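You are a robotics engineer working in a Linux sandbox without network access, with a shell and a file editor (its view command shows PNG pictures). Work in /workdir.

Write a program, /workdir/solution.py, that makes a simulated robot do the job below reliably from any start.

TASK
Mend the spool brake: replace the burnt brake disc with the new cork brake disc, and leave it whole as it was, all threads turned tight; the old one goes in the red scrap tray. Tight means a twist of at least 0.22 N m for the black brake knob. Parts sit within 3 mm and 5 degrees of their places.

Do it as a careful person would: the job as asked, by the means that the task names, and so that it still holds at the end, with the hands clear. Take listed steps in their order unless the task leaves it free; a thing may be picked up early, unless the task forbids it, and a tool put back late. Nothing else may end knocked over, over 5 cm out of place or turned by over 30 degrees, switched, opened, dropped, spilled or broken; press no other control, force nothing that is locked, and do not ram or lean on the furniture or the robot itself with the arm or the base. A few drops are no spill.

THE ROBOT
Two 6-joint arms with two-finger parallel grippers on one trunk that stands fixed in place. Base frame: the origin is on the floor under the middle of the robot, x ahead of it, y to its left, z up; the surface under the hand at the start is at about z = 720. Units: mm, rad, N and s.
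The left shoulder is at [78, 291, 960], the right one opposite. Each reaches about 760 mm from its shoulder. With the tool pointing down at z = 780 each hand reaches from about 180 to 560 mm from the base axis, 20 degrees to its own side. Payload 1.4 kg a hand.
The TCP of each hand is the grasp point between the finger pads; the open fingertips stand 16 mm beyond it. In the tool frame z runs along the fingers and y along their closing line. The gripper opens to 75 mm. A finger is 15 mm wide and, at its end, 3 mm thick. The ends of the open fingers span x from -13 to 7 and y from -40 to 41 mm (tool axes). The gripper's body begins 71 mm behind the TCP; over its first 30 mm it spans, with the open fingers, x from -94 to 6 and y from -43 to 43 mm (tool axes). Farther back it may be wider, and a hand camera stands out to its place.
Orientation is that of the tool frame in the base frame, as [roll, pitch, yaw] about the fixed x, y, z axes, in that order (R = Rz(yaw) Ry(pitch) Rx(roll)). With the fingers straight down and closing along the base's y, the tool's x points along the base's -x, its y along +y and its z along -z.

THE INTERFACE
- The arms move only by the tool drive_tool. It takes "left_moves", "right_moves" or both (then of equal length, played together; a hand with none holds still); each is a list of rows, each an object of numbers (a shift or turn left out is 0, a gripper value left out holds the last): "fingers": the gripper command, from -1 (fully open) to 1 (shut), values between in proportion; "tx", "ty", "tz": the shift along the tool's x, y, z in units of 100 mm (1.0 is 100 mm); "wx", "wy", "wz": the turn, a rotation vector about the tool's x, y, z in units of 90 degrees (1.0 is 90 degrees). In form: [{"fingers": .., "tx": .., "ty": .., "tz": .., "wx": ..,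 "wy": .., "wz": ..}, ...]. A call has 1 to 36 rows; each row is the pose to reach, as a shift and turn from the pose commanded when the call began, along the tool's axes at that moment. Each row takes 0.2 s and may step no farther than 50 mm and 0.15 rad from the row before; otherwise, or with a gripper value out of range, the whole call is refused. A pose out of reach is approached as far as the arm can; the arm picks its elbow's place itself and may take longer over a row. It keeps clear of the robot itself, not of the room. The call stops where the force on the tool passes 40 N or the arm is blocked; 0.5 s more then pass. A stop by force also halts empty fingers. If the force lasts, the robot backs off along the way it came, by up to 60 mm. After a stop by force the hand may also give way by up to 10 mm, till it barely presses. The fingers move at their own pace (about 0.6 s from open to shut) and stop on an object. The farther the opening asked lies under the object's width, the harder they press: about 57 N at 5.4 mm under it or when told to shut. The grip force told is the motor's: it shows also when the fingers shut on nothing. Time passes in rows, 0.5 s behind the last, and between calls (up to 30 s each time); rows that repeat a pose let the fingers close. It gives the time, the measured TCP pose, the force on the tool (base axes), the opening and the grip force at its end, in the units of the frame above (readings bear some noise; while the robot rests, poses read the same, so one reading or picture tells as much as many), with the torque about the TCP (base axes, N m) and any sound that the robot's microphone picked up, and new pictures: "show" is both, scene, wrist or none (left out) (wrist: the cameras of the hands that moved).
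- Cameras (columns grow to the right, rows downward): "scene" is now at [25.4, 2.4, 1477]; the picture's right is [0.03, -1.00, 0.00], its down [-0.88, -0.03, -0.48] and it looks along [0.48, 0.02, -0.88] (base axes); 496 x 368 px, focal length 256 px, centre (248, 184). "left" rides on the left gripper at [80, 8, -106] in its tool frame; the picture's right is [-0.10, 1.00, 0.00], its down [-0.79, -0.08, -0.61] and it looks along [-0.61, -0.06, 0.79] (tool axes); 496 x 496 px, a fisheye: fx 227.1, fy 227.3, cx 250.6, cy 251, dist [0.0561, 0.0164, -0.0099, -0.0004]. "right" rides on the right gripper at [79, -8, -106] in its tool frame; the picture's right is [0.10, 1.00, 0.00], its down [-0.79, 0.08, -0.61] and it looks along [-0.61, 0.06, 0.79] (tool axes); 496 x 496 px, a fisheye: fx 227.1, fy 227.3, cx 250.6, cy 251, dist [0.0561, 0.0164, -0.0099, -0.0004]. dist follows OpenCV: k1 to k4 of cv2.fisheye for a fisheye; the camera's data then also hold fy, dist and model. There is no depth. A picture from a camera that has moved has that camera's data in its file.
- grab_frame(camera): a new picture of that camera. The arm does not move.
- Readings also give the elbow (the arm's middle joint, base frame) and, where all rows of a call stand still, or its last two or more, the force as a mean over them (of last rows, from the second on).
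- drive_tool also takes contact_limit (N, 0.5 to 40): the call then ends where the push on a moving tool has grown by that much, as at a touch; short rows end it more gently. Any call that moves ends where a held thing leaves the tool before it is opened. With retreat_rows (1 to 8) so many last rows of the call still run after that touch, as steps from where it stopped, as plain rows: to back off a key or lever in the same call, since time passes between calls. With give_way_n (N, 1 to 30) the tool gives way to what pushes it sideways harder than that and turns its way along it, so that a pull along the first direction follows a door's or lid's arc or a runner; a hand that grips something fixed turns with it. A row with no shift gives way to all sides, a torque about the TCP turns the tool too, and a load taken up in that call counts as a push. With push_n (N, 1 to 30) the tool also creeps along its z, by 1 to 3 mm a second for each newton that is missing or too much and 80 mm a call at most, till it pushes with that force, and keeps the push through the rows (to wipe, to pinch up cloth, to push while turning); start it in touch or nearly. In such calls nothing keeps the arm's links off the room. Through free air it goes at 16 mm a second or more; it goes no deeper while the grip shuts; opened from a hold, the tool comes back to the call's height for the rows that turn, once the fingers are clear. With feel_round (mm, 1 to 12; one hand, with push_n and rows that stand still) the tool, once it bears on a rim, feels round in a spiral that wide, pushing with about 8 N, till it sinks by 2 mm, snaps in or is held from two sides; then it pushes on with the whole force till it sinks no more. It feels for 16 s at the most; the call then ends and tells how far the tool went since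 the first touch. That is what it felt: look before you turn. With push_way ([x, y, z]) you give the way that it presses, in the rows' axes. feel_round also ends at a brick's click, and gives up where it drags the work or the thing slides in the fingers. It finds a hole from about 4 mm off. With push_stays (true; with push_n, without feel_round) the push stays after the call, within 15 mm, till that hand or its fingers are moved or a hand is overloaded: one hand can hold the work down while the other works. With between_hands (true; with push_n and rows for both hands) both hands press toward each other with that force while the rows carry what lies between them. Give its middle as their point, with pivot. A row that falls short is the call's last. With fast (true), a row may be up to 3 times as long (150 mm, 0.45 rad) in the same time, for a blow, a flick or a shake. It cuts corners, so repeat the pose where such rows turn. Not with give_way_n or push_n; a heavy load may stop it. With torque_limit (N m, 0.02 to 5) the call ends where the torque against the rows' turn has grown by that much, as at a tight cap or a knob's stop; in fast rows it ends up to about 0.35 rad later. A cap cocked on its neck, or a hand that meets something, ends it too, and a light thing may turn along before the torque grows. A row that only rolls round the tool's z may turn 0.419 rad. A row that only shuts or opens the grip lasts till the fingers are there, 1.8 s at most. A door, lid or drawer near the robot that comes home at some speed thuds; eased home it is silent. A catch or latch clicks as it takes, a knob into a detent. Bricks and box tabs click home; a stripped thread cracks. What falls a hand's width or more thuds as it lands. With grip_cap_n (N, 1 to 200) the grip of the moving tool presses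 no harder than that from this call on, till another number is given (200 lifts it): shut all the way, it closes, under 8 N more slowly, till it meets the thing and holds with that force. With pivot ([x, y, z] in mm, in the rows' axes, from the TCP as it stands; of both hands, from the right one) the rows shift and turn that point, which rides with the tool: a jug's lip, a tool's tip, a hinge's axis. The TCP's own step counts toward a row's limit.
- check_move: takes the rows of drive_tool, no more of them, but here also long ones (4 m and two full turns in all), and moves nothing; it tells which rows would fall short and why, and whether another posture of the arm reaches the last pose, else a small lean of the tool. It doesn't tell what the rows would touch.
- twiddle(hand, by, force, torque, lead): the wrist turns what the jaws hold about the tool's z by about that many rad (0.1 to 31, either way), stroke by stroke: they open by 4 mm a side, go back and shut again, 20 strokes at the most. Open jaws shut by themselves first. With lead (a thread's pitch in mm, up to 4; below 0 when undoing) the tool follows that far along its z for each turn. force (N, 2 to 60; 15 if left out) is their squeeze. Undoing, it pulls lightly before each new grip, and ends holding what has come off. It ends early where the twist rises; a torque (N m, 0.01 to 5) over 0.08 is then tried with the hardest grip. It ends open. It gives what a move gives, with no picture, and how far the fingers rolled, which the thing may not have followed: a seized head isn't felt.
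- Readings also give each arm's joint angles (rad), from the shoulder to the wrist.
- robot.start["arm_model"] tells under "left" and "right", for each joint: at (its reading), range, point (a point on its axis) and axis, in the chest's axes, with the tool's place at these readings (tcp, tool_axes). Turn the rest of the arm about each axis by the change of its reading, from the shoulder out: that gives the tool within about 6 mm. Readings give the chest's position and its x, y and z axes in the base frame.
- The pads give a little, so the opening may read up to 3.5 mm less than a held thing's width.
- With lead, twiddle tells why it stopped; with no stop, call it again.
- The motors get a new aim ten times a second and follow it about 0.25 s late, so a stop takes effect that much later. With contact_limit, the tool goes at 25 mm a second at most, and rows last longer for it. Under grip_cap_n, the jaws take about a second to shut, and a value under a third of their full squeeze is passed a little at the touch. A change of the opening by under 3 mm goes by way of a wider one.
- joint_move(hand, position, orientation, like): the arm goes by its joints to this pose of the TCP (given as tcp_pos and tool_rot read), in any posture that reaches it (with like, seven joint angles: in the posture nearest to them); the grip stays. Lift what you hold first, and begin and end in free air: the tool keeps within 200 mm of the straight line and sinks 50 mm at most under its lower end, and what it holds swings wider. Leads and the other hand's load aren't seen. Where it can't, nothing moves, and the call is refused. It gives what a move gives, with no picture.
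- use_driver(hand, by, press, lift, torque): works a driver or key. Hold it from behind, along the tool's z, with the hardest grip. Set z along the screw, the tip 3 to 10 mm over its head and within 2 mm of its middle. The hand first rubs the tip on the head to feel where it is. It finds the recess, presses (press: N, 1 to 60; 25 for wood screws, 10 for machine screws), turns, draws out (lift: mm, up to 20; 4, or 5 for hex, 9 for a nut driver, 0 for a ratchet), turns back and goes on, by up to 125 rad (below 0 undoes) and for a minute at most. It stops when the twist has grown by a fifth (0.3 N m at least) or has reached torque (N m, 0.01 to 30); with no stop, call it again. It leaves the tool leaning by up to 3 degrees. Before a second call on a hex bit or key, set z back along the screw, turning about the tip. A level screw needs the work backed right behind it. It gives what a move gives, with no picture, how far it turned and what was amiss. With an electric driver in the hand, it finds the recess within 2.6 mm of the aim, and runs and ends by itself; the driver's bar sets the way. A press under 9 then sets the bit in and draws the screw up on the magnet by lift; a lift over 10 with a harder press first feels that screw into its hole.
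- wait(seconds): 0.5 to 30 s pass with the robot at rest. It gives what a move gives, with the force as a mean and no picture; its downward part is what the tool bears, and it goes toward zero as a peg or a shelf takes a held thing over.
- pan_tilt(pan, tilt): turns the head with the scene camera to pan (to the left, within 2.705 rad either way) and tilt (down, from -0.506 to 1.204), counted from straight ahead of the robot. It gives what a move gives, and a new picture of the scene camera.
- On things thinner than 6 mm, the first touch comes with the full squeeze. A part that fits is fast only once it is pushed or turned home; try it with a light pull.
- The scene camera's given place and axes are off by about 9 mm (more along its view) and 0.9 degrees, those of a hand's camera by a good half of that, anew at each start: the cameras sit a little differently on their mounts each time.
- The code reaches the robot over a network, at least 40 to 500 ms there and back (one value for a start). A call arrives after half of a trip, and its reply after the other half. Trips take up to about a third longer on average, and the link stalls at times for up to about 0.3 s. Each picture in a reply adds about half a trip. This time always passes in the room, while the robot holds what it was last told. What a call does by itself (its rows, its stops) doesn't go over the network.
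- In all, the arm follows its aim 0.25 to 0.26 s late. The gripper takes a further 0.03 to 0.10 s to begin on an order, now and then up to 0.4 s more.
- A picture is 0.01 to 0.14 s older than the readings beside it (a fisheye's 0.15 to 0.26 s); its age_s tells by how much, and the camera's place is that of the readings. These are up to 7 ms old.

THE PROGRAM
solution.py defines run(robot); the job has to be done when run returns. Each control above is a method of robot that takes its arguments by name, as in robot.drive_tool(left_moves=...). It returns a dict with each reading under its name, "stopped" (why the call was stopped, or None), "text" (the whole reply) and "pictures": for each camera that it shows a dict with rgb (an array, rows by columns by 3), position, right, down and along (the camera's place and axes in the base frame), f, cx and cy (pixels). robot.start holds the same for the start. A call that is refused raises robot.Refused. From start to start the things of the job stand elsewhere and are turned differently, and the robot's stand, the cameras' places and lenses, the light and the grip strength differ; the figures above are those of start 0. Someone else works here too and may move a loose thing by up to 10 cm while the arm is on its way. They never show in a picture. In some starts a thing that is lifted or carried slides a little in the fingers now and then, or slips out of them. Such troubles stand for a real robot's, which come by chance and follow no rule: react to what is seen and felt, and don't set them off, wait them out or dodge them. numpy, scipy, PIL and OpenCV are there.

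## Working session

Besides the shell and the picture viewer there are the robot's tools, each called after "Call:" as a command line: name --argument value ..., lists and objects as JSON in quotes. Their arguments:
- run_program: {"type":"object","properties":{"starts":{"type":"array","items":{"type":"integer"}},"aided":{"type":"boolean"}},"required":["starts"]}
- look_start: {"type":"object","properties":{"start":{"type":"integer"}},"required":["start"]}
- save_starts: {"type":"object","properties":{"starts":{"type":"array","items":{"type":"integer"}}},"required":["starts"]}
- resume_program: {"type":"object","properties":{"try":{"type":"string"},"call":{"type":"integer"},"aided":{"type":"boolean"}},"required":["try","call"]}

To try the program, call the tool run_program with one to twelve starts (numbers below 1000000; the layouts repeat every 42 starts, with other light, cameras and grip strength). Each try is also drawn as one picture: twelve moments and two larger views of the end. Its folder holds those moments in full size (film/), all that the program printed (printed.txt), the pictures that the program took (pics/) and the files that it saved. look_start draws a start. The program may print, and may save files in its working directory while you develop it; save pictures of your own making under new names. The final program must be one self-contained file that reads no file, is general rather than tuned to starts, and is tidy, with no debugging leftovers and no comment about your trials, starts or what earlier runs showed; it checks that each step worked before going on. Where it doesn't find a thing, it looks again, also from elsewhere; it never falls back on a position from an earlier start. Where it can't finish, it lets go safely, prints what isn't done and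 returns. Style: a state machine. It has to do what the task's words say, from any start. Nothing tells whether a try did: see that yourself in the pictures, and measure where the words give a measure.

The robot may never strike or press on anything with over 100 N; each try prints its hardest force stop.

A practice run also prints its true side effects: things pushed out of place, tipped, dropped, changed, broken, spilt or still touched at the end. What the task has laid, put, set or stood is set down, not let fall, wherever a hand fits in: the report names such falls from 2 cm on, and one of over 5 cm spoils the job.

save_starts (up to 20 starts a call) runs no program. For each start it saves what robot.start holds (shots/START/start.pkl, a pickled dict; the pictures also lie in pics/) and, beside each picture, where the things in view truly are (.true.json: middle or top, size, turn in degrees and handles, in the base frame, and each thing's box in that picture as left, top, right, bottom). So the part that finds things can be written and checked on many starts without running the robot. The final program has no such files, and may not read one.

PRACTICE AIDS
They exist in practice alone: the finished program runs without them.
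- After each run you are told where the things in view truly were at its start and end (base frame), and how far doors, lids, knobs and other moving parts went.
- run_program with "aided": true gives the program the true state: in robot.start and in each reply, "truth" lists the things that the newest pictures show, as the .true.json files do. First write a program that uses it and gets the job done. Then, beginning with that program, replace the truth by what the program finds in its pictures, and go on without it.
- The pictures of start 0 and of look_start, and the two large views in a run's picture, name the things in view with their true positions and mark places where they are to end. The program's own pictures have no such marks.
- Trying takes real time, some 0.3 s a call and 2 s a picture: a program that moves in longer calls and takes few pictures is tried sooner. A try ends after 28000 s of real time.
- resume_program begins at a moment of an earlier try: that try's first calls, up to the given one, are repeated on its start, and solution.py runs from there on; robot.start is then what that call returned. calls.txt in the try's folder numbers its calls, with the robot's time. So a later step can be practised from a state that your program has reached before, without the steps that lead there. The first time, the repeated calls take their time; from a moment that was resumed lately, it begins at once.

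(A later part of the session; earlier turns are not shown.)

```bash
cd /workdir && cat src/20_view.py src/30_stand.py
```

```text
# ---------------------------------------------------------------- pictures

class View:
    """A picture, with the pose of its camera as well as that is known."""

    def __init__(self, picture, frame=None):
        self.rgb = np.asarray(picture["rgb"], np.float32)
        self.focal = np.array([picture["f"], picture.get("fy", picture["f"])])
        self.centre = np.array([picture["cx"], picture["cy"]])
        self.dist = picture.get("dist")
        axes = np.array([picture["right"], picture["down"], picture["along"]]).T
        told = pose(picture["position"], Rotation.from_matrix(axes).as_matrix())
        self.frame = told if frame is None else frame
        self.bright = self.rgb.max(axis=2)
        self.hidden = np.zeros(self.bright.shape, np.uint8)
        if self.dist is not None:
            rows, columns = np.indices(self.bright.shape)
            self.hidden[np.hypot(columns - self.centre[0], rows - self.centre[1]) > 262] = 1
        pale = self.rgb[(self.rgb.min(axis=2) > 0.72 * self.bright)
                        & (self.bright > np.percentile(self.bright, 55))]
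        self.white = np.median(pale, axis=0) if len(pale) else np.full(3, 160.0)

    def _spread(self, angle):
        return 1 + sum(k * angle ** (2 * n + 2) for n, k in enumerate(self.dist))

    def project(self, points):
        """Pixels of points given in the camera's frame."""
        if self.dist is None:
            return points[..., :2] / np.maximum(points[..., 2:], 1.0) * self.focal + self.centre
        radius = np.hypot(points[..., 0], points[..., 1]) + 1e-9
        angle = np.minimum(np.arctan2(radius, points[..., 2]), 1.5)
        scale = angle * self._spread(angle) / radius
        return points[..., :2] * scale[..., None] * self.focal + self.centre

    def pixels(self, points):
        """Pixels of points given in the base frame."""
        return self.project(carry(inverse(self.frame), points))

    def sample(self, image, pixels, order=1, outside=0.0):
        return ndimage.map_coordinates(image, [pixels[..., 1], pixels[..., 0]],
                                       order=order, cval=outside)

    def shows(self, pixels):
        return self.sample(self.hidden, pixels, order=0, outside=1) == 0

    def hide(self, pixels):
        """Marks the hull of these pixels as covered."""
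        hull = cv2.convexHull(np.int32(np.round(pixels)))
        cv2.fillConvexPoly(self.hidden, hull, 1)
        cv2.polylines(self.hidden, [hull], True, 1, 4)

    def colours(self, pixels):
        """The colours at these pixels, balanced so that the table is white."""
        return np.stack([self.sample(self.rgb[..., k], pixels) for k in range(3)], -1) / self.white

    def redless(self):
        """An image that is dark where the picture is red."""
        return 120 * (self.rgb[..., 1] + 8) / (self.rgb[..., 0] + 8)

    def edges(self, image, pixels, normals, reach, floor):
        """The nearest edge along each normal, and whether there is one.

        An edge is a rise of a plain image, or any change of an image that has several layers."""
        steps = np.arange(-reach - 2, reach + 2.01, 0.5)
        across = normals[:, ::-1] * [-1, 1]
        spots = pixels[:, None] + steps[:, None] * normals[:, None]
        profiles = [sum(self.sample(layer, spots + side * across[:, None]) for side in (-1, 0, 1))
                    for layer in image.reshape(-1, *self.bright.shape)]
        slopes = ndimage.gaussian_filter1d(profiles, 1.5, order=1, mode="nearest") * 2 / 3
        slope = slopes[0] if len(slopes) == 1 else np.linalg.norm(slopes, axis=0)
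        peak = (slope >= np.roll(slope, 1, 1)) & (slope > np.roll(slope, -1, 1)) & (slope > floor)
        peak[:, :4] = peak[:, -4:] = False
        best = np.where(peak, slope * np.exp(-0.5 * (steps / reach) ** 2), -1).argmax(1)
        best = np.clip(best, 1, len(steps) - 2)
        index = np.arange(len(pixels))
        before, at, after = (slope[index, best + k] for k in (-1, 0, 1))
        fine = np.clip(0.5 * (before - after) / np.minimum(before - 2 * at + after, -1e-9), -1, 1)
        return pixels + (steps[best] + 0.5 * fine)[:, None] * normals, peak[index, best]

    def normals(self, points, along, outward):
        """Pixels of edge points (camera frame) and the edges' outward normals in the picture."""
        pixels = self.project(points)
        normals = unit(self.project(points + 0.1 * along) - pixels)[:, ::-1] * [-1, 1]
        side = ((self.project(points + 0.1 * outward) - pixels) * normals).sum(1)
        return pixels, normals * np.where(side < 0, -1, 1)[:, None]


class Plan:
    """A picture redrawn as a map of the level plane at a height, its colours balanced."""

    def __init__(self, view, middle, half, height, cell):
        self.cell = cell
        steps = np.arange(-half, half + cell / 2, cell)
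        x, y = np.meshgrid(middle[0] + steps, middle[1] + steps, indexing="ij")
        self.points = np.stack([x, y, np.full_like(x, height)], -1)
        pixels = view.pixels(self.points)
        self.seen = view.shows(pixels)
        self.rgb = view.colours(pixels)

    def mask(self, colour):
        return colour(self.rgb) & self.seen


def shares(rgb):
    """Red, and green and blue as shares of it."""
    red = rgb[..., 0] + 0.01
    return red, rgb[..., 1] / red, rgb[..., 2] / red


def is_orange(rgb):
    red, green, blue = shares(rgb)
    return (red > 0.5) & (green > 0.52) & (green < 0.8) & (blue < 0.47)


def is_red(rgb):
    red, green, blue = shares(rgb)
    return (red > 0.18) & (green < 0.48) & (blue < 0.52)


def is_wood(rgb):
    red, green, blue = shares(rgb)
    return (red > 0.3) & (green > 0.66) & (green < 0.92) & (blue > 0.42) & (blue < 0.78)


def is_cork(rgb):
    red, green, blue = shares(rgb)
    return (red > 0.3) & (green > 0.6) & (green < 0.92) & (blue > 0.35) & (blue < 0.78)


def is_pale(rgb):
    return (rgb.min(-1) > 0.55) & (rgb.min(-1) > 0.85 * rgb.max(-1))


def is_dark(rgb):
    red, green, blue = shares(rgb)
    return (rgb.max(-1) < 0.62) & (green > 0.65) & (blue > 0.5) & (blue < 1.45)


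def nudge(change):
    return pose(change[:3], turn(change[3:]))


def robust_fit(misfit, start, spread, tolerance):
    """Parameters that make the misfit (pixels) small; spread is how far each may stray from 0."""
    values = np.array(start, float)
    for _ in range(8):
        residual = misfit(values)
        jacobian = np.array([(misfit(values + 1e-3 * step) - residual) / 1e-3
                             for step in np.diag(spread)]).T
        weight = 1 / (1 + (residual / tolerance) ** 2) / (0.6 * tolerance) ** 2
        normal = jacobian.T @ (jacobian * weight[:, None]) + np.eye(len(values))
        step = np.linalg.solve(normal, jacobian.T @ (weight * residual) + values / spread)
        values -= step * spread
        if np.abs(step).max() < 1e-3:
            break
    return values


# ---------------------------------------------------------------- the fingers in a hand's camera

# Corners of a finger's outline in tool axes, y counted outward from its pad.
FINGER = np.array([[5.58, 2.74, 16.3], [5.52, 7.54, -10.34], [6.03, 24.33, -52.0],
                   [4.94, 0.29, 17.17], [-7.02, -0.26, 14.92], [-46.08, 1.91, -28.7]])
FINGER_EDGES = [(0, 1, 8, 1), (1, 2, 14, 1), (4, 5, 12, -1), (3, 4, 3, -1), (3, 0, 1, 0)]
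FINGERTIP = np.array([-1.0, 0.0, 16.0])


def finger_corners(corners, width, side):
    return (corners + [0, width / 2, 0]) * [1, side, 1]


def finger_outline(width):
    points, along, outward = [], [], []
    for side in (-1, 1):
        corners = finger_corners(FINGER, width, side)
        for first, last, count, way in FINGER_EDGES:
            for share in np.arange(1, count + 1) / (count + 1):
                points.append(corners[first] + share * (corners[last] - corners[first]))
                along.append(unit(corners[last] - corners[first]))
                outward.append([0, side * way, way == 0])
    return np.array(points), np.array(along), np.array(outward, float)


def fit_mount(views, mount, width):
    """The camera's true place on the hand, from the outline of the open fingers."""
    points, along, outward = finger_outline(width)
    spread = np.array([4.5, 4.5, 4.5, 0.006, 0.006, 0.006])
    change = np.zeros(6)
    for reach in (24, 12, 6, 3, 3):
        to_camera = inverse(mount @ nudge(change))
        axes = to_camera[:3, :3].T
        found = []
        for view in views:
            pixels, normals = view.normals(carry(to_camera, points), along @ axes, outward @ axes)
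            spots, good = view.edges(view.bright, pixels, normals, reach, 6)
            good &= view.sample(view.bright, spots - 2 * normals) < 90
            found.append((spots, normals, good))

        def misfit(values):
            pixels = views[0].project(carry(inverse(mount @ nudge(values)), points))
            return np.concatenate([((pixels - spots) * normals).sum(1)[good]
                                   for spots, normals, good in found])

        change = robust_fit(misfit, change, spread, max(0.5, reach / 5))
    share = np.sum(np.abs(misfit(change)) < 0.6) / (len(points) * len(views))
    return mount @ nudge(change), share


def hide_fingers(view, mount, width):
    """Marks what the hand itself covers in its camera's picture."""
    to_camera = inverse(mount)
    root = np.array([[8, 30, -72.0], [-70, 0, -58.0], [-30, 26, -72.0]])
    shapes = [np.array([[x, y, -66.0] for x in (-90, -20, 10) for y in (-65, 0, 65)]
                       + [[x, y, -130.0] for x in (-60, 0) for y in (-45, 45)])]
    for side in (-1, 1):
        corners = finger_corners(np.vstack([FINGER, root]), width, side)
        pad = finger_corners(np.array([[5.5, 0, -10.0], [5.5, 0, -60.0]]), width, side)
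        shapes.append(np.vstack([corners[[0, 1, 3, 4, 5]], pad[:1]]))
        shapes.append(np.vstack([corners[[1, 2, 5, 6, 7, 8]], pad]))
    for shape in shapes:
        view.hide(view.project(carry(to_camera, shape)))


def hand_points(opening):
    """Points that span the fingers, the gripper's body and the camera, in tool axes."""
    finger = np.array([[7, 1, 18.5], [-7, 1, 17], [6, 8, -10], [-25, 6, -10], [6, 17, -32],
                       [-48, 10, -30], [6, 26, -55], [-70, 12, -58]])
    body = [[x, y, -71] for x in (-94, -44, 6) for y in (-55, -20, 20, 55)]
    camera = [[x, y, z] for x in (40, 66, 94) for y in (-22, 0, 22) for z in (-96, -118)]
    return np.vstack([finger_corners(finger, opening, side) for side in (-1, 1)] + [body, camera])

# ---------------------------------------------------------------- finding the stand

TABLE = 720.0
PLATE_HALF, PLATE_HEIGHT, PLATE_BEVEL = 70.0, 12.0, 2.0
SPINDLE_TOP = 81.0
BOLTS = np.array([[x, y, 14.5] for x in (-56, 56) for y in (-56, 56)])


def slab_outline(eye, half, height, bevel, count=15):
    """Silhouette of a rectangular slab with rounded edges, seen from a point of its frame."""
    points, along, outward = [], [], []
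    for side in range(4):
        normal, tangent = heading(side * np.pi / 2), heading((side + 1) * np.pi / 2)
        depth, length = half[side % 2], half[1 - side % 2] - 10
        core = normal * (depth - bevel) + UP * (bevel if eye @ normal > depth else height - bevel)
        out = unit(np.cross(tangent, core - eye))
        out *= np.sign(out @ normal)
        points.append(core + bevel * out + np.linspace(-length, length, count)[:, None] * tangent)
        along.append(np.tile(tangent, (count, 1)))
        outward.append(np.tile(out, (count, 1)))
    return np.vstack(points), np.vstack(along), np.vstack(outward)


def find_bolt(view, pixel, radius):
    """Middle of a steel bolt head on the orange plate, or None."""
    span = int(radius + 5)
    offsets = np.stack(np.meshgrid(*[np.arange(-span, span + 1.0)] * 2), -1).reshape(-1, 2)
    distance = np.linalg.norm(offsets, axis=1)
    inner, rim = distance < radius + 1, (distance > radius + 1) & (distance < radius + 2.5)
    for _ in range(3):
        spots = pixel + offsets
        red, blue = (view.sample(view.rgb[..., k], spots) for k in (0, 2))
        colour = (red - blue) / (red + 1)
        plate = np.median(colour[rim])
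        weight = np.clip((1 - colour[inner] / max(plate, 0.1)) * 2 - 0.4, 0, 1)
        if plate < 0.4 or weight.sum() < 0.25 * radius ** 2:
            return None
        pixel = weight @ spots[inner] / weight.sum()
    clear = view.shows(spots[rim]).all() and np.percentile(red[rim], 8) > 0.55 * np.median(red[rim])
    return pixel if clear else None


def fit_slab(view, frame, shape, image, floor, reaches, bolts=()):
    """A slab's pose in the camera's frame, and how many outline points on each side bear it out.

    The guess may be well off sideways, as the hand's pose and the slab's place both are unsure."""
    guess = inverse(view.frame) @ frame
    spread = np.array([15, 15, 8, 0.05, 0.05, 0.1])
    change = np.zeros(6)
    for reach in reaches:
        seen = guess @ nudge(change)
        points, along, outward = slab_outline(inverse(seen)[:3, 3], *shape)
        axes = seen[:3, :3].T
        pixels, normals = view.normals(carry(seen, points), along @ axes, outward @ axes)
        spots, good = view.edges(image, pixels, normals, reach, floor)
        good &= view.shows(spots + 2 * normals) & view.shows(spots - 2 * normals)
        good &= view.sample(view.bright, spots + 3 * normals) > 0.4 * np.median(view.bright)
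        heads = []
        for bolt in bolts if reach < 6 else ():
            middle = carry(seen, bolt)
            pixel = find_bolt(view, view.project(middle), 8 * view.focal[0] / np.linalg.norm(middle))
            if pixel is not None:
                heads.append((bolt, pixel))

        def misfit(values):
            moved = guess @ nudge(values)
            outline = ((view.project(carry(moved, points)) - spots) * normals).sum(1)[good]
            return np.concatenate([outline] + [view.project(carry(moved, bolt)) - pixel
                                               for bolt, pixel in heads for _ in range(2)])

        change = robust_fit(misfit, change, spread, max(0.5, reach / 5))
    good[good] = np.abs(misfit(change)[:good.sum()]) < 0.8
    return guess @ nudge(change), good.reshape(4, -1).sum(1)


def fit_stand(view, frame, reaches=(24, 12, 6, 3, 3)):
    """The stand's pose in the camera's frame, or None."""
    shape = ((PLATE_HALF, PLATE_HALF), PLATE_HEIGHT, PLATE_BEVEL)
    seen, support = fit_slab(view, frame, shape, view.rgb[..., 2] - view.rgb[..., 0], 7, reaches, BOLTS)
    return seen if support.sum() >= 24 and np.sort(support)[1] >= 4 else None
```

```bash
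cd /workdir && cat src/40_parts.py src/45_table.py src/60_plan.py
```

```text
# ---------------------------------------------------------------- the round parts

PAD = np.array([1.5, 0.0, 13.0])
LOBES = 8
SPOKES = np.array([heading(angle) for angle in np.arange(64) * np.pi / 32])


class Part:
    """A stack of cylinders (radius, bottom, top), and what is known of its whereabouts."""

    def __init__(self, name, cylinders, colour, seat, width, low, crease=None, wave=0.0):
        self.name, self.cylinders, self.colour = name, cylinders, colour
        self.seat = seat        # height of its underside over the table when fitted
        self.width = width      # where the fingers hold it
        self.low = low          # height of the fingertips over its underside
        self.crease = crease    # height at which its bright top gives way to its darker wall
        self.wave = wave        # how far the lobes of its top cylinder stand out
        self.radius, _, self.brim = max(cylinders)
        self.height = cylinders[-1][2]
        self.base, self.local = None, None
        self.missing = True

    @property
    def frame(self):
        """Pose of the middle of its underside."""
        return self.local if self.base is None else self.base.frame @ self.local

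    def put(self, base, frame):
        """Notes where it is, and what it goes with: the stand, the tray, a hand or None."""
        self.base, self.missing = base, False
        self.local = frame if base is None else inverse(base.frame) @ frame

    def lose(self):
        """Notes that it has to be looked for, starting from where it last was."""
        self.put(None, levelled(self.frame, TABLE))
        self.missing = True

    @property
    def squeeze(self):
        """An opening that holds it with full force, yet catches nothing else if it slips out."""
        return self.width - 11

    def hold(self, lean):
        """Its best pose in a hand that leans so far."""
        axes = tool_axes(0, lean)
        pad_height = ((PAD - hand_points(0)[:2]) @ axes[2]).max()
        return inverse(pose((self.low + pad_height) * UP - axes @ PAD, axes))

    def wall(self, cylinder, points):
        """The cylinder's radius in the direction of these points."""
        wave = self.wave if cylinder is self.cylinders[-1] else 0.0
        return cylinder[0] + wave * np.cos(LOBES * np.arctan2(points[..., 1], points[..., 0]))

    def covers(self, eye, points):
        """Whether the part lies on the lines of sight through these points of its frame."""
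        rays = (points - eye) / (points - eye)[:, 2:]
        hit = np.zeros(len(points), bool)
        for cylinder in self.cylinders:
            passing = eye + (np.linspace(*cylinder[1:], 13)[:, None, None] - eye[2]) * rays
            hit |= (np.linalg.norm(passing[..., :2], axis=-1) < self.wall(cylinder, passing)).any(0)
        return hit

    def rims(self):
        """Points on the cylinders' rims, and the outward direction at each."""
        rings = np.array([self.wall(cylinder, SPOKES)[:, None] * SPOKES + height * UP
                          for cylinder in self.cylinders for height in cylinder[1:]])
        along = np.roll(rings, -1, 1) - np.roll(rings, 1, 1)
        return rings.reshape(-1, 3), unit(np.cross(along, UP)).reshape(-1, 3)

    def face(self):
        """Points on its widest face."""
        return (self.radius - 5) * SPOKES + self.brim * UP

    def outline(self, eye):
        """The edge points that show from a point of the part's frame.

        With them come their outward directions, and which of them lie on the crease."""
        points, outward = self.rims()
        shown = ~self.covers(eye, points + 0.3 * outward)
        crease = np.zeros(len(points), bool)
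        if self.crease is not None:
            sight = unit(eye - points)
            crease = ~shown & (points[:, 2] == self.height) & ((outward * sight).sum(1) > 0.25)
            points[crease, 2] = self.crease
        shown |= crease
        return points[shown], outward[shown], crease[shown]

    def contrast(self, view):
        """An image in which the part's edges stand out."""
        return view.redless() if self.colour is is_red else ndimage.grey_opening(view.bright, 5)

    def shows(self, view, pixels):
        """Whether nothing stands in front of the part at these pixels."""
        return view.shows(pixels)

    def hide(self, view):
        """Marks what the part covers in a picture."""
        for points in self.rims()[0].reshape(len(self.cylinders), -1, 3):
            view.hide(view.pixels(carry(self.frame, points)))


class CorkDisc(Part):
    """It has nearly the colour of the peg board, so its hole and every kind of edge are used."""

    def outline(self, eye):
        points, outward, crease = super().outline(eye)
        spokes = SPOKES[::2]
        return (np.vstack([points, 9 * spokes + self.height * UP]), np.vstack([outward, -spokes]),
                np.r_[crease, np.zeros(len(spokes), bool)])

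    def contrast(self, view):
        red, green, blue = 100 * np.log(view.rgb + 8).transpose(2, 0, 1)
        return np.array([red, 2 * (green - red), blue - red])

    def shows(self, view, pixels):
        grey = np.uint8(is_dark(view.rgb / view.white) & (view.rgb[..., 2] > 0.7 * view.bright))
        solid = cv2.dilate(cv2.erode(grey, np.ones((21, 21))), np.ones((25, 25)))
        return view.shows(pixels) & (view.sample(solid, pixels, order=0) == 0)


def grasp(frame, yaw, hold):
    """The hand's pose that goes with a part's pose and hold, seen from a heading."""
    tilt = turn(unit(np.cross(UP, frame[:3, 2])) * slant(frame))
    return pose(frame[:3, 3], tilt @ turn(yaw * UP)) @ inverse(hold)


def placed(frame, change):
    """A part's pose after a shift and a tilt, and then a spin about its axis."""
    return frame @ nudge(np.r_[change[:5], 0]) @ pose(axes=turn(change[5] * UP))


def fit_outline(view, part, guess, spin, spread, reaches):
    """The change to a guessed pose (camera frame) that fits best, and the share of edges that fit."""
    image = part.contrast(view)
    shade = -100 * np.log(view.bright + 8)
    change = np.r_[np.zeros(5), spin]
    for reach in reaches:
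        seen = placed(guess, change)
        points, outward, crease = part.outline(inverse(seen)[:3, 3])
        axes = seen[:3, :3].T
        pixels, normals = view.normals(carry(seen, points), np.cross(UP, outward) @ axes, outward @ axes)
        spots, good = view.edges(image, pixels, normals, reach, 3)
        spots[crease], good[crease] = view.edges(shade, pixels[crease], normals[crease], reach, 3)
        shown = part.shows(view, np.array([pixels + 2 * normals, pixels - 2 * normals])).all(0)
        good &= shown

        def misfit(values):
            pixels = view.project(carry(placed(guess, values), points))
            return ((pixels - spots) * normals).sum(1)[good]

        change = robust_fit(misfit, change, np.r_[spread, 1 if part.wave else 1e-3], max(0.8, reach / 5))
    fitting = np.sum(1 / (1 + (misfit(change) / 1.3) ** 4))
    return change, fitting / max(shown.sum(), 0.5 * len(points))


def fit_part(view, part, frame, spread, reaches=(10, 6, 3, 3)):
    """A part's pose, and how well the picture bears it out (0 to 1).

    Spread is how far the guess may be off along the part's three axes and about the two level ones."""
    guess = inverse(view.frame) @ frame
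    spins = np.array([0, -1, 1] if part.wave else [0]) * 2 * np.pi / (3 * LOBES)
    change, fitting = max((fit_outline(view, part, guess, spin, spread, reaches) for spin in spins),
                          key=lambda fit: fit[1])
    frame = placed(frame, np.r_[change[:5], 0])
    face = view.pixels(carry(frame, part.face()))
    shown = part.shows(view, face)
    coloured = np.sum(part.colour(view.colours(face)) & shown) / max(shown.sum(), 16)
    return frame, fitting * min(1.0, 1.5 * coloured)


def part_candidates(view, part, middle, half, count=4):
    """Likely places of a part that stands upright within a square, at the height of its middle."""
    plan = Plan(view, middle, half + part.radius, middle[2] + part.brim, 2.0)
    smooth = ndimage.gaussian_filter(plan.rgb, (0.8, 0.8, 0))
    slope_x, slope_y = np.gradient(np.log(smooth + 0.1), axis=(0, 1))
    inside = ndimage.binary_erosion(plan.seen, iterations=2)
    coloured = plan.mask(part.colour).astype(float)
    rim, face = 0.0, 0.0
    for angle in np.arange(24) * np.pi / 12:
        cos, sin = np.cos(angle), np.sin(angle)
        across = np.linalg.norm(slope_x * cos + slope_y * sin, axis=-1)
        along = np.linalg.norm(slope_y * cos - slope_x * sin, axis=-1)
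        edge = np.clip((across - 2 * along) / 0.08, 0, 1) * inside
        spoke = np.array([cos, sin]) / plan.cell
        rim = rim + np.roll(edge, np.int32(np.round(-spoke * part.radius)), (0, 1))
        face = face + np.roll(coloured, np.int32(np.round(-spoke * (part.radius - 5))), (0, 1))
    score = ndimage.gaussian_filter(rim * face, 0.7)
    score[np.abs(plan.points[..., :2] - middle[:2]).max(-1) > half] = 0
    peaks = (score == ndimage.maximum_filter(score, 9)) & (score > 50)
    return plan.points[peaks][np.argsort(-score[peaks])[:count]] - part.brim * UP


# ---------------------------------------------------------------- the table and what is on it

MIDDLE = np.array([450.0, 0.0, TABLE])
CLUTTER_HEIGHT = 70.0


class Slab:
    """A flat, rectangular thing of one colour: the stand's plate, the tray or the peg board."""

    def __init__(self, name, half, face, height, colour, hollow=0.0):
        self.name, self.half, self.colour = name, np.array(half), colour
        self.face = face        # height of the surface on which a part would lie
        self.height = height
        self.hollow = hollow    # radius within which other things cover it
        self.frame = None

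    def beyond(self, points, frame=None):
        """How far points lie outside its outline."""
        local = carry(inverse(self.frame if frame is None else frame), points)
        return (np.abs(local[..., :2]) - self.half).max(-1)

    def hide(self, view):
        edge = np.linspace(-1, 1, 5)
        box = np.array([[x, y, z] for x in edge for y in edge for z in (0, 1)])
        view.hide(view.pixels(carry(self.frame, box * np.r_[self.half + 8, self.height])))

    def find(self, view, middle, half, level=15.0):
        """Its likeliest pose within a square, or None; its outline shows at about that level."""
        cell, span = 4.0, np.linalg.norm(self.half) + 16
        plan = Plan(view, middle, half + span, TABLE + level, cell)
        coloured = np.float32(plan.mask(self.colour))
        votes = coloured - plan.mask(is_pale)
        steps = cell * np.arange(-int(span / cell), int(span / cell) + 1)
        offsets = np.stack(np.meshgrid(steps, steps, [0], indexing="ij"), -1)[:, :, 0]
        clear = np.linalg.norm(offsets, axis=-1) >= self.hollow
        best, found = 0.42, None
        for yaw in np.arange(0, 90 if self.half[0] == self.half[1] else 180, 5) * DEG:
            beyond = self.beyond(offsets, pose(axes=turn(yaw * UP)))
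            inner, outer = (beyond < 0) & (beyond > -25) & clear, (beyond >= 0) & (beyond < 16)
            score = (cv2.filter2D(votes, -1, np.float32(inner / inner.sum()), borderType=0)
                     - cv2.filter2D(coloured, -1, np.float32(outer / outer.sum()), borderType=0))
            if score.max() > best:
                best = score.max()
                x, y, _ = plan.points.reshape(-1, 3)[score.argmax()]
                found = pose([x, y, TABLE], turn(yaw * UP))
        return found


def bare_table(plan, stand):
    """The even, pale surface that joins on to the stand."""
    shade = np.log(ndimage.gaussian_filter(plan.rgb, (1, 1, 0)) + 0.05)
    slope = np.abs(np.gradient(shade, plan.cell, axis=(0, 1)))
    even = np.hypot(*slope).max(-1) < 0.005
    regions, _ = ndimage.label(ndimage.binary_opening(even & plan.mask(is_pale), iterations=2))
    joined = np.unique(regions[(stand.beyond(plan.points) < 45) & (regions > 0)])
    bare = np.isin(regions, joined)
    return ndimage.binary_dilation(bare, iterations=2, mask=plan.mask(is_pale))


class Bench:
    """What is known of the table and of the things on it."""

    def __init__(self):
        self.stand = Slab("stand", (PLATE_HALF, PLATE_HALF), PLATE_HEIGHT, 15, is_orange, 50)
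        self.tray = Slab("scrap tray", (65, 80), 4, 30, is_red)
        self.board = Slab("peg board", (85, 135), 12, 30, is_wood)
        self.knob = Part("knob", [(14.3, 0.3, 12), (21, 11.8, 23.5)], is_dark, 72, 42, 6, 23.5, 1.0)
        self.bush = Part("bush", [(16, 0, 12)], is_red, 60, 32, 3.5)
        self.hub = Part("hub", [(45.7, 0, 4), (25, 4, 36)], is_dark, 24, 49, 12)
        self.burnt = Part("burnt disc", [(28.15, 0, 6)], is_dark, 18, 56, -3.5)
        self.cork = CorkDisc("cork disc", [(28, 0, 6)], is_cork, 18, 56, -3.5, 5.8)
        self.parts = [self.knob, self.bush, self.hub, self.burnt, self.cork]
        self.plan = self.bare = self.clutter = None

    @property
    def slabs(self):
        return [slab for slab in (self.stand, self.tray, self.board) if slab.frame is not None]

    def survey(self, view):
        """Charts the table from a picture of the head's camera."""
        for slab in (self.stand, self.tray, self.board):
            slab.frame = slab.find(view, MIDDLE, 450)
            if slab.frame is None:
                raise Trouble(f"the {slab.name} is not in sight")
        seen = fit_stand(view, self.stand.frame, (3, 2, 2))
        if seen is not None:
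            self.stand.frame[:3, :3] = levelled(view.frame @ seen, TABLE)[:3, :3]
        self.plan = Plan(view, MIDDLE, 560, TABLE, 4.0)
        self.bare = bare_table(self.plan, self.stand)
        self.clutter = self.plan.seen & ~self.plan.mask(is_pale)
        for slab in self.slabs:
            self.clutter &= slab.beyond(self.plan.points) > 24

    def seat(self, part):
        return raised(self.stand.frame, part.seat)

    def on_axis(self, frame):
        return np.linalg.norm(frame[:2, 3] - self.stand.frame[:2, 3]) < 5

    def is_parked(self, part):
        return part.base is None and self.stand.beyond(part.frame[:3, 3]) > 0

    def apart(self, point):
        """How far each cell of the chart lies from a point, seen from above."""
        return np.linalg.norm(self.plan.points[..., :2] - point[:2], axis=-1)

    def others(self, part):
        """The parts whose places are known, but for this one."""
        return [other for other in self.parts if other is not part and not other.missing]

    def heights(self, part):
        """The top of everything but this part, widened a little."""
        heights = np.where(self.clutter, TABLE + CLUTTER_HEIGHT, TABLE)
        for slab in self.slabs:
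            heights[slab.beyond(self.plan.points) < 0] = TABLE + slab.height
        heights[self.tray.beyond(self.plan.points) < -6] = TABLE + self.tray.face
        heights[self.apart(self.stand.frame[:3, 3]) < 8] = TABLE + SPINDLE_TOP
        for other in self.others(part):
            apart = self.apart(other.frame[:3, 3])
            for radius, _, top in other.cylinders:
                heights[apart < radius] = np.maximum(heights[apart < radius], other.frame[2, 3] + top)
        return ndimage.maximum_filter(heights, 5)

    def depths(self, heights, points):
        """How deep points lie under these heights."""
        cells = np.round((points[:, :2] - self.plan.points[0, 0, :2]) / self.plan.cell)
        return heights[tuple(np.int32(cells).clip(0, len(heights) - 1).T)] - points[:, 2]

    def spots(self, part, kept=None):
        """Places on the bare table with room for a part and the fingers, each with its cost."""
        free = self.bare.copy()
        for slab in self.slabs:
            free &= slab.beyond(self.plan.points) > 6
        for other in self.others(part):
            free &= self.apart(other.frame[:3, 3]) > other.radius + 12
        if kept is not None:
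            free &= self.apart(kept[:3, 3]) > self.hub.radius + 12
        spare = ndimage.distance_transform_edt(free) * self.plan.cell - max(part.radius, 38)
        cost = 0.04 * self.apart(self.stand.frame[:3, 3]) + 0.6 * np.maximum(16 - spare, 0)
        cost[spare < 0] = np.inf
        spots = []
        while len(spots) < 14 and cost.min() < np.inf:
            point = self.plan.points.reshape(-1, 3)[cost.argmin()]
            spots.append((cost.min(), pose(point)))
            cost[self.apart(point) < 30] = np.inf
        return spots

    def is_free(self, view, point, part):
        """Whether a close view shows bare table there; if not, the place is struck off."""
        for thing in self.slabs + self.others(part):
            thing.hide(view)
        plan = Plan(view, point, part.radius, TABLE, 3.0)
        inside = np.linalg.norm(plan.points - point, axis=-1) < part.radius
        tinted = plan.mask(lambda rgb: rgb.min(-1) < 0.7 * rgb.max(-1))
        if np.sum(tinted & inside) < 12:
            return True
        self.bare &= self.apart(point) > part.radius
        return False

    def surface(self, point):
        """Height of the surface on which a part would lie there."""
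        return TABLE + max([slab.face for slab in self.slabs if slab.beyond(point) < 0], default=0)


# ---------------------------------------------------------------- choosing hands and postures

LEANS = np.array([-32, -26, -20, -14, -8, 0, 7, 13, 19, 25, 30, 35]) * DEG
VEERS = np.array([0, -12, 12, -25, 25, -40, 40, -55, 55, -70, 70]) * DEG
EASY_LEAN = 11 * DEG

Posture = namedtuple("Posture", "cost frame yaw")
Route = namedtuple("Route", "cost hand hold take give")


def cheapest(options):
    return min((option for option in options if option is not None),
               key=lambda option: option.cost, default=None)


class Planner:
    """Weighs the ways of handling one part: the hand should lean little and touch nothing."""

    def __init__(self, bench, part, swing=0.0):
        self.bench, self.part = bench, part
        self.swing = swing      # how far the hand has to turn either way at the spindle
        self.heights = bench.heights(part)
        self.points = hand_points(OPEN)

    def intrusion(self, frame):
        depths = self.bench.depths(self.heights, carry(frame, self.points))
        depths[self.points[:, 2] > 0] -= 14
        return np.maximum(depths + 8, 0).sum()

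    def posture(self, hand, hold, places):
        """The best of these (cost, pose) places and a heading there, or None."""
        options = []
        for cost, frame in places:
            swing = self.swing if self.bench.on_axis(frame) else 0.0
            for veer in VEERS:
                yaw = hand.bearing(frame) + veer
                grasps = [grasp(frame, yaw + side, hold) for side in {-swing, 0.0, swing}]
                rim = frame[:3, 3] - [self.part.radius, 0, 0]
                price = (cost + 0.1 * abs(veer) / DEG + 0.5 * max(map(self.intrusion, grasps))
                         + 15 * hand.is_blind(grasp(frame, yaw, hold), rim))
                options.append((Posture(price, frame, yaw), grasps))
        options.sort(key=lambda option: option[0].cost)
        return next((posture for posture, grasps in options if all(map(hand.reaches, grasps))), None)

    def route(self, hands, source, places):
        """The best way to take the part and set it down at one of the places, or None."""
        best, least = None, min((cost for cost, _ in places), default=0)
        for lean in sorted(LEANS, key=lambda lean: abs(lean - EASY_LEAN)):
            hold, cost = self.part.hold(lean), 0.35 * abs(lean - EASY_LEAN) / DEG
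            for hand in hands:
                take = self.posture(hand, hold, [(cost, source)])
                if take is None or best and take.cost + least >= best.cost:
                    continue
                give = self.posture(hand, hold, places)
                if give is not None:
                    best = cheapest([best, Route(take.cost + give.cost, hand, hold, take, give)])
        return best

    def relays(self, hands, places):
        """Spots on the table from which the part can be taken on to one of the places."""
        onward = [(cost, frame, self.route(hands, frame, places))
                  for cost, frame in self.bench.spots(self.part)]
        return [(cost + route.cost, frame) for cost, frame, route in onward if route]

    def safe_level(self, hand, start, goal, hold):
        """The lowest height at which the hand, with what it holds, can pass between two poses."""
        points = self.points
        if hold is not None:
            rims = self.part.rims()[0][::4]
            points = np.vstack([points, carry(hold, rims), carry(hold, rims / 2), hold[:3, 3]])
        return max(frame[2, 3] + max(self.bench.depths(self.heights, carry(frame, points)).max() + 18,
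                                     hand.platform_depth(frame) + 10)
                   for frame in [start] + line(start, goal, 10.0, 0.06))
```

```bash
cd /workdir && cat dev/rec.py dev/sh.py dev/parts.py dev/vis.py dev/b8.py; ls runs | tail -30
```

```text
import pickle,traceback,time
np.set_printoptions(precision=1,suppress=True,linewidth=200)
LOG=[]; TRUTH={}; JOB=[]
def _pack(r):
    r=dict(r); r['pictures']={k:dict(p,rgb=cv2.imencode('.png',np.asarray(p['rgb']))[1]) for k,p in (r.get('pictures') or {}).items()}; return r
class Rec:
    def __init__(s,robot):
        s._r=robot; s.start=robot.start; s.Refused=robot.Refused; s._t(robot.start); LOG.append(dict(call='start',kw={},r=_pack(robot.start)))
    def _t(s,r):
        for t in r.get('truth') or []: TRUTH[t['name']]=t
    def __getattr__(s,n):
        def f(**kw):
            r=getattr(s._r,n)(**kw); s._t(r); LOG.append(dict(call=n,kw=kw,r=_pack(r)))
            if r.get('stopped'): note('   stopped:',r['stopped'][:150])
            for l in r['text'].split('\n'):
                if not l.startswith(('left_','right_','chest','head','clock','right joints','left joints','stopped','stops so','truth')) and l.strip(): note('   text:',l[:200])
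            return r
        return f
_f=open('out.txt','w'); _p=print
def note(*a): _p('%3d %4d'%(len(LOG)-1,LOG[-1]['r'].get('clock',0)),*a,file=_f,flush=True)
def print(*a): note('PRINT',*a); _p(*a)
NAMES={'knob':'black brake knob','bush':'red spring bush','hub':'grey spool hub','burnt disc':'burnt brake disc','cork disc':'new cork brake disc'}
def trs(part):
    t=TRUTH.get(NAMES[part.name]); s=TRUTH.get('orange spindle stand')
    if not t or not s: return ''
    return 'TRUE %s t%s y%d'%([int(round(x)) for x in np.array(t['centre'])-[s['centre'][0],s['centre'][1],720+part.height/2]],t.get('tilt'),t['yaw'])
def rel(part): return part.frame[:3,3]-JOB[0].bench.stand.frame[:3,3]
_view=Hand.view
def _v(self):
    v=_view(self); b=JOB[0].bench
    LOG[-1].update(side=self.side,frame=v.frame.copy(),mount=self.mount.copy(),width=self.width,stand=b.stand.frame.copy(),parts={p.name:p.frame for p in b.parts if p.local is not None}); return v
Hand.view=_v
def _wrap(cls,name,after):
    f=getattr(cls,name)
    def g(self,*a,**k):
        r=f(self,*a,**k); after(self,r,*a,**k); return r
    setattr(cls,name,g)
_fit=fit_part; Q=[0]
def fit_part(*a,**k):
    r=_fit(*a,**k); Q[0]=r[1]; return r
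_wrap(Job,'__init__',lambda s,r,robot:JOB.append(s))
def _lean(hold): return round(np.arcsin(inverse(hold)[0,2])/DEG,1)
_wrap(Handler,'approach',lambda s,r,p,*a:note(' route',p.name,r.hand.side,'lean',_lean(r.hold),'cost %.0f'%r.cost,'veer %d'%((r.take.yaw-r.hand.bearing(r.take.frame))/DEG),'to',r.give.frame[:2,3],'off',r.hand.offset,turn_vector(r.hand.tilt)/DEG,'mount',r.hand.calibrated))
_wrap(Handler,'home_in',lambda s,r,*a:note('  home miss',r,'F',s.hand.force,'lag',s.hand.aim[:3,3]-s.hand.frame[:3,3]))
_wrap(Handler,'sight_load',lambda s,r,*a:note('   load',s.load.name,'q%.2f'%Q[0],'w',s.hand.width,s.load.local[:3,3],_lean(s.load.local),'at',rel(s.load),trs(s.load)))
_wrap(Handler,'sight_part',lambda s,r,p,*a:None if p.base is not None else note('   part',p.name,'q%.2f'%Q[0],rel(p),'slant %.1f'%(slant(p.frame)/DEG),trs(p)))
_wrap(Handler,'is_seated',lambda s,r,p,*a:note('  seated',p.name,r,'q%.2f'%Q[0],trs(p)))
_wrap(Handler,'let_go',lambda s,r,p,*a:note('  let go',p.name,trs(p)))
_ns=Job.next_state
def _next(self):
    st=_ns(self)
    if self.trouble is not None: note('TROUBLE',self.trouble)
    elif st is not None:
        note('STATE',st.__name__)
        r=self.robot; self.robot=None; ov=[h.open_views for h in self.hands]; rp=[h.reply for h in self.hands]
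        for h in self.hands: h.robot=None; h.open_views=[]; h.reply=None
        b=self.bench; SNAP[len(LOG)-1]=_dump(self)
        self.robot=r
        for h,o,q in zip(self.hands,ov,rp): h.robot=r; h.open_views=o; h.reply=q
    return st
SNAP={}
def _dump(job):
    b=job.bench; name=lambda o:None if o is None else getattr(o,'side',None) or [k for k,v in vars(b).items() if v is o][0]
    return dict(hands=[{k:np.copy(getattr(h,k)) for k in ('command','offset','tilt','corrected','mount','told_mount','calibrated')} for h in job.hands],
        hand=name(job.hand),slabs=[None if s.frame is None else s.frame.copy() for s in (b.stand,b.tray,b.board)],parts=[(name(p.base),None if p.local is None else p.local.copy(),p.missing) for p in b.parts],
        bare=None if b.bare is None else np.packbits(b.bare),clutter=None if b.clutter is None else np.packbits(b.clutter))
Job.next_state=_next
_wrap(Handler,'lower',lambda s,r,p,y,h,n:note('  lower',p.name,h,rel(p),'F',s.hand.force,trs(p)))
_wrap(Handler,'finds_tray',lambda s,r,v:note('  tray',r,s.bench.tray.frame[:2,3]))
_wrap(Strokes,'lifts',lambda s,r,st,h:note('  lifts',r,'F',s.hand.force) if r or h>80 else None)
_wrap(Threader,'wrenches',lambda s,r:note('  wrench',r,s.hand.moment*100))
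_run=run
def run(robot):
    try: _run(Rec(robot))
    except Exception: note(traceback.format_exc()); raise
    finally: note('END'); pickle.dump(SNAP,open('snap.pkl','wb')); pickle.dump(LOG,open('log.pkl','wb'))
from lib import *
import pickle,json
from vis import mont,zoom
np.set_printoptions(precision=2,suppress=True,linewidth=200)
def shot(s):
    d=pickle.load(open(f'/workdir/shots/{s}/start.pkl','rb')); T={}
    for c in ('scene','left','right'):
        for t in json.load(open(f'/workdir/shots/{s}/pics/000_{c}.true.json'))['things']: T[t['name']]=t
    return d,T
def up(a): return np.ascontiguousarray(np.clip(a[::-1,::-1]*170,0,255).astype(np.uint8))
import glob
def load(run,start='*'):
    d=glob.glob(f'/workdir/runs/{int(run):03d}_start{start}')[0]; L=pickle.load(open(d+'/log.pkl','rb'))
    for e in L:
        for p in e['r']['pictures'].values():
            if p['rgb'].ndim<3: p['rgb']=cv2.imdecode(p['rgb'],1)
    return L
def hview(e):
    v=View(e['r']['pictures'][e['side']],e['frame']); hide_fingers(v,e['mount'],e['width']); return v
from sh import *
B=Bench(); knob,bush,hub,burnt,cork=B.parts; stand,tray,board=B.stand,B.tray,B.board
def draw(v,part,F,sc=3,half=60,gain=1.6):
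    if part.wave:
        g=inverse(v.frame)@F
        c,_=max((fit_outline(v,part,g,s,[1e-3]*3+[1e-5]*2,(4,3,3)) for s in (0,.26,-.26)),key=lambda x:x[1]); F=placed(F,c)
    seen=inverse(v.frame)@F; p,_,cr=part.outline(inverse(seen)[:3,3]); px=v.pixels(carry(F,p)); sh=v.shows(px)
    return zoom(v.rgb,px.mean(0),half,sc,[(px[sh&~cr],(0,255,0)),(px[sh&cr],(0,160,255)),(px[~sh],(255,0,255))],gain=gain)
def truth(L):
    T={}
    for e in L:
        for t in e['r'].get('truth') or []: T.setdefault(t['name'],t)
    return T
class Fake:
    def __init__(s,start): s.start=start
def cview(e,held=True):
    """view corrected by the stand, with the held part hidden in a copy"""
    v=hview(e); T=v.frame@inverse(e['mount'])
    for P in B.parts:
        p=e['parts'].get(P.name)
        if p is not None and e['width']<70 and np.linalg.norm(p[:3,3]-T[:3,3])<40: P.put(None,p); P.hide(v)
    seen=fit_stand(v,e['stand'])
    if seen is None: return None,None
    w=hview(e); D=e['stand']@inverse(seen)@inverse(w.frame); w.frame=e['stand']@inverse(seen); return w,D
def true_rel(e,name):
    T={t['name']:t for t in e['r'].get('truth') or []}
    if name not in T or 'orange spindle stand' not in T: return None,None
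    return np.array(T[name]['centre'])-np.r_[T['orange spindle stand']['centre'][:2],720],T[name].get('tilt')
from base import *
import cv2
from scipy import ndimage as ndi
from scipy.optimize import least_squares
class Cam:
    def __init__(s,p):
        s.rgb=np.asarray(p['rgb']); s.f=np.array([p['f'],p.get('fy',p['f'])]); s.c=np.array([p['cx'],p['cy']]); s.k=np.array(p['dist']) if 'dist' in p else None
        s.pos=np.array(p['position'],float); s.R=Rot.from_matrix(np.array([p['right'],p['down'],p['along']]).T).as_matrix()
    def proj(s,X):
        X=np.asarray(X,float)
        if s.k is None: return X[...,:2]/X[...,2:]*s.f+s.c
        r=np.hypot(X[...,0],X[...,1])+1e-9; t=np.arctan2(r,X[...,2]); t2=t*t
        td=t*(1+t2*(s.k[0]+t2*(s.k[1]+t2*(s.k[2]+t2*s.k[3]))))
        return X[...,:2]*(td/r)[...,None]*s.f+s.c
    def ray(s,uv):
        m=(np.asarray(uv,float)-s.c)/s.f
        if s.k is None: d=np.concatenate([m,np.ones(m.shape[:-1]+(1,))],-1); return d/np.linalg.norm(d,axis=-1,keepdims=True)
        td=np.linalg.norm(m,axis=-1)+1e-9; t=td.copy()
        for i in range(8):
            t2=t*t; t=td/(1+t2*(s.k[0]+t2*(s.k[1]+t2*(s.k[2]+t2*s.k[3]))))
        return np.concatenate([m*(np.sin(t)/td)[...,None],np.cos(t)[...,None]],-1)
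    def w2p(s,X): return s.proj((np.asarray(X,float)-s.pos)@s.R)
    def plane(s,uv,z):
        d=s.ray(uv)@s.R.T; return s.pos+d*((z-s.pos[2])/d[...,2])[...,None]
def mont(ims,cols,fn='/workdir/dev/m.png',labels=None):
    h=max(i.shape[0] for i in ims); w=max(i.shape[1] for i in ims)
    W=np.zeros((h*((len(ims)+cols-1)//cols),w*cols,3),np.uint8)
    for k,i in enumerate(ims):
        i=np.ascontiguousarray(i if i.ndim==3 else np.dstack([i]*3)).astype(np.uint8)
        if labels: cv2.putText(i,str(labels[k]),(3,12),0,0.4,(0,255,0),1)
        W[(k//cols)*h:(k//cols)*h+i.shape[0],(k%cols)*w:(k%cols)*w+i.shape[1]]=i
    cv2.imwrite(fn,W[...,::-1])
def zoom(rgb,c,half,sc,pts=None,gain=1.0):
    M=np.array([[sc,0,(half-c[0])*sc],[0,sc,(half-c[1])*sc]],float)
    im=cv2.warpAffine(rgb,M,(int(2*half*sc),)*2,flags=cv2.INTER_CUBIC)
    if gain!=1: im=(255*(np.clip(im,0,255)/255.)**(1/gain)).astype(np.uint8)
    for P,col in (pts or []):
        for p in np.reshape(P,(-1,2)):
            q=M[:,:2]@p+M[:,2]
            if np.all(np.abs(q)<1e4): cv2.circle(im,(int(round(q[0])),int(round(q[1]))),1,col,-1)
    return im
def find_edges(img,uv,n,reach,floor):
    """strongest rise of img along n; returns offset, strength"""
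    s=np.arange(-reach-2,reach+2.01,0.5); t=np.c_[-n[:,1],n[:,0]]
    prof=0
    for a in (-1,0,1):
        P=uv[:,None]+s[None,:,None]*n[:,None]+a*t[:,None]
        prof=prof+ndi.map_coordinates(img,[P[...,1],P[...,0]],order=1,mode='nearest')/3
    g=ndi.gaussian_filter1d(prof,1.5,axis=1,order=1,mode='nearest')*2
    w=g*np.exp(-0.5*(s/(reach*1.0))**2); w[:,:4]=w[:,-4:]=-1e9
    peak=(g>=np.roll(g,1,1))&(g>np.roll(g,-1,1)); w[~peak]=-1e9
    k=np.clip(w.argmax(1),1,len(s)-2); i=np.arange(len(uv)); a,b,c=g[i,k-1],g[i,k],g[i,k+1]
    off=s[k]+0.5*np.clip(0.5*(a-c)/np.minimum(a-2*b+c,-1e-9),-1,1)
    return off,(w[i,k]>-1e8)&(b>floor),b
from parts import *
import sys
np.set_printoptions(precision=1,suppress=True,linewidth=200,sign=' ',floatmode='fixed')
NAMES={'knob':'black brake knob','bush':'red spring bush','hub':'grey spool hub','burnt disc':'burnt brake disc','cork disc':'new cork brake disc'}
HT={'knob':24,'bush':12,'hub':36,'burnt disc':6,'cork disc':6}
def local_truth(L,part,idx):
    D=[]
    for i in idx:
        e=L[i]
        if 'side' not in e: continue
        t,tilt=true_rel(e,NAMES[part.name]); v,_=cview(e)
        if t is None or v is None or np.linalg.norm(t[:2])>30: continue
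        D.append((i,v.frame@inverse(e['mount']),t+e['stand'][:3,3],tilt)); G=inverse(e['frame']@inverse(e['mount']))@e['parts'][part.name]
    def res(c):
        F=placed(G,np.r_[c,0]); return np.concatenate([np.r_[(carry(H@F,[0,0,HT[part.name]/2])-t)/1.0,(slant(H@F)/DEG-tilt)/0.5] for i,H,t,tilt in D])
    sol=min((least_squares(res,[0,0,0,0,a],loss='soft_l1') for a in (-.1,0,.1)),key=lambda s:s.cost)
    return placed(G,np.r_[sol.x,0]),np.std(sol.fun)
def lean(F): return np.arcsin(inverse(F)[0,2])/DEG
def check(run,s,part,idx,show=()):
    L=load(run,s); F,sd=local_truth(L,part,idx); print(run,s,part.name,'true local',F[:3,3],'lean %.1f'%lean(F),'side %.1f'%(F[1,2]/DEG),'sd %.2f'%sd)
    ims=[];out=[]
    for i in idx:
        e=L[i]
        if 'side' not in e: continue
        v=hview(e); H=e['frame']@inverse(e['mount'])
        R,q=fit_part(v,part,placed(H@F,np.array([1.5,0.5,-1.5,0.04,0.03,0])),HELD); R0=inverse(H)@R
        out.append('%d q%.2f %s %s'%(i,q,(inverse(F)@R0)[:3,3],turn_vector((inverse(F)@R0)[:3,:3])[:2]/DEG))
        if i in show: ims.append(draw(v,part,R,sc=2,half=80,gain=1.3))
    print(' | '.join(out)); return ims
if __name__=='__main__':
    ims=check(14,51,knob,range(207,229),(207,208,216))
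    ims+=check(14,51,cork,range(105,118),(105,106,116))
    ims+=check(14,51,cork,range(132,152),(137,))
    ims+=check(14,42,cork,range(112,121),(112,113,115))
    mont(ims,5)
004_start0
005_start0
006_start0
007_start0
008_start0
009_start9
010_start12
011_start12
012_start44
012_start45
012_start50
012_start51
012_start56
012_start57
012_start59
012_start64
012_start75
012_start77
013_start42
013_start51
013_start64
013_start75
014_start42
014_start51
014_start64
014_start75
015_start42
015_start50
015_start64
015_start75
```

```bash
cd /workdir && grep -h "seated" runs/01[345]*/out.txt | head -50; grep -l "out of reach" runs/*/out.txt; grep -h "out of reach" runs/*/out.txt | head; cat dev/c2.py
```

```text
 83  294   seated hub True q0.97 TRUE [1, 0, 24] t0 y-126
160  486   seated cork disc True q0.75 TRUE [0, 0, 18] t0 y-144
180  533   seated hub True q1.00 TRUE [0, 0, 24] t0 y-35
199  570   seated bush True q1.00 TRUE [0, 0, 60] t0 y-65
307  897   seated knob False q0.74 TRUE [0, 0, 72] t0 y-27
307  897 seated False
146  489   seated cork disc True q0.76 TRUE [0, 1, 18] t0 y-130
162  527   seated hub True q0.85 TRUE [0, 0, 24] t0 y-129
180  568   seated bush False q0.92 TRUE [0, 1, 60] t0 y-134
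183  573   seated bush False q0.95 TRUE [0, 1, 60] t0 y-134
199  606   seated bush False q0.95 TRUE [0, 1, 60] t0 y-133
202  611   seated bush False q0.92 TRUE [0, 1, 60] t0 y-133
218  645   seated bush False q0.95 TRUE [0, 1, 60] t0 y-133
221  650   seated bush False q0.93 TRUE [0, 1, 60] t0 y-133
237  683   seated bush False q0.95 TRUE [0, 1, 60] t0 y-133
240  688   seated bush False q0.91 TRUE [0, 1, 60] t0 y-133
257  725   seated bush False q0.96 TRUE [0, 1, 60] t0 y-133
260  730   seated bush False q0.89 TRUE [0, 1, 60] t0 y-133
276  765   seated bush False q0.92 TRUE [0, 1, 60] t0 y-131
279  769   seated bush False q0.91 TRUE [0, 1, 60] t0 y-131
293  798   seated bush False q0.95 TRUE [0, 0, 60] t0 y-129
296  803   seated bush False q0.89 TRUE [0, 0, 60] t0 y-129
314  842   seated bush False q0.93 TRUE [0, 1, 60] t0 y-128
317  847   seated bush False q0.91 TRUE [0, 1, 60] t0 y-128
337  889   seated bush False q0.94 TRUE [0, 0, 60] t0 y-133
340  893   seated bush False q0.95 TRUE [0, 0, 60] t0 y-133
139  461   seated cork disc True q0.81 TRUE [-1, 0, 18] t0 y-120
144  469   seated cork disc True q0.84 TRUE [0, 0, 18] t0 y-116
161  511   seated hub False q0.37 TRUE [-3, -2, 62] t14 y-130
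173  537   seated hub True q0.98 TRUE [0, 0, 24] t0 y-131
190  574   seated bush True q0.91 TRUE [0, 0, 60] t0 y-130
228  787   seated cork disc True q0.84 TRUE [0, 0, 18] t0 y-135
from sh import *
def reading(r,side): return pose(r[side+'_tcp_pos'],Rotation.from_euler('xyz',r[side+'_tool_rot']).as_matrix())
def rowpose(w): return pose([100*w.get(k,0) for k in ('tx','ty','tz')],turn(np.array([w.get(k,0) for k in ('wx','wy','wz')])*90*DEG))
def chain(L):
    cmd={s:reading(L[0]['r'],s) for s in ('left','right')}; out=[]
    for i,e in enumerate(L):
        for s in cmd:
            rows=e['kw'].get(s+'_moves')
            if not rows: continue
            old=cmd[s]; path=[old@rowpose(w) for w in rows]; r=reading(e['r'],s); cmd[s]=r if e['r']['stopped'] else path[-1]
            out.append(dict(i=i,side=s,c0=old,c1=cmd[s],r0=reading(L[i-1]['r'],s),r1=r,path=path,stop=e['r']['stopped'],w=e['r'][s+'_width'],F=np.array(e['r'][s+'_ft_force'])))
    return out
if __name__=='__main__':
    np.set_printoptions(precision=1,suppress=True,linewidth=200,sign=' ',floatmode='fixed')
    S=[]
    for s in (42,51,64,75):
        for d in chain(load(14,s)):
            y=0.0; p=d['c1'][:3,3]; b=np.arctan2(p[1]-(291 if d['side']=='left' else -291),p[0]-78); R=turn(-b*UP)
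            dc=R@(d['c1'][:3,3]-d['c0'][:3,3]); dr=R@(d['r1'][:3,3]-d['r0'][:3,3]); l0=R@(d['c0'][:3,3]-d['r0'][:3,3]); l1=R@(d['c1'][:3,3]-d['r1'][:3,3])
            ac=R@turn_vector(d['c1'][:3,:3]@d['c0'][:3,:3].T)/DEG; a0=R@turn_vector(d['c0'][:3,:3]@d['r0'][:3,:3].T)/DEG; a1=R@turn_vector(d['c1'][:3,:3]@d['r1'][:3,:3].T)/DEG
            if d['stop'] or np.linalg.norm(d['F'])>3 or len(d['path'])>8: continue
            S.append(np.r_[dc,dr,l0,l1,ac,a0,a1,s,d['i']])
    S=np.array(S); small=(np.linalg.norm(S[:,:3],axis=1)<7)&(np.linalg.norm(S[:,:3],axis=1)>.3)
    print(small.sum())
    for r in S[small][:40]: print(int(r[-2]),int(r[-1]),'dc',r[:3],'dr',r[3:6],'l0',r[6:9],'l1',r[9:12],'| ac',r[12:15],'a0',r[15:18],'a1',r[18:21])
    for name,m in (('small',small),('down',(S[:,2]<-9)&(np.linalg.norm(S[:,:2],axis=1)<7)),('up',(S[:,2]>9)&(np.linalg.norm(S[:,:2],axis=1)<7))):
        print(name,m.sum(),'l1 mean',S[m,9:12].mean(0),'sd',S[m,9:12].std(0),'sd(l1-l0)',(S[m,9:12]-S[m,6:9]).std(0),'a1',S[m,18:21].mean(0),S[m,18:21].std(0),'sd(a1-a0)',(S[m,18:21]-S[m,15:18]).std(0))
```

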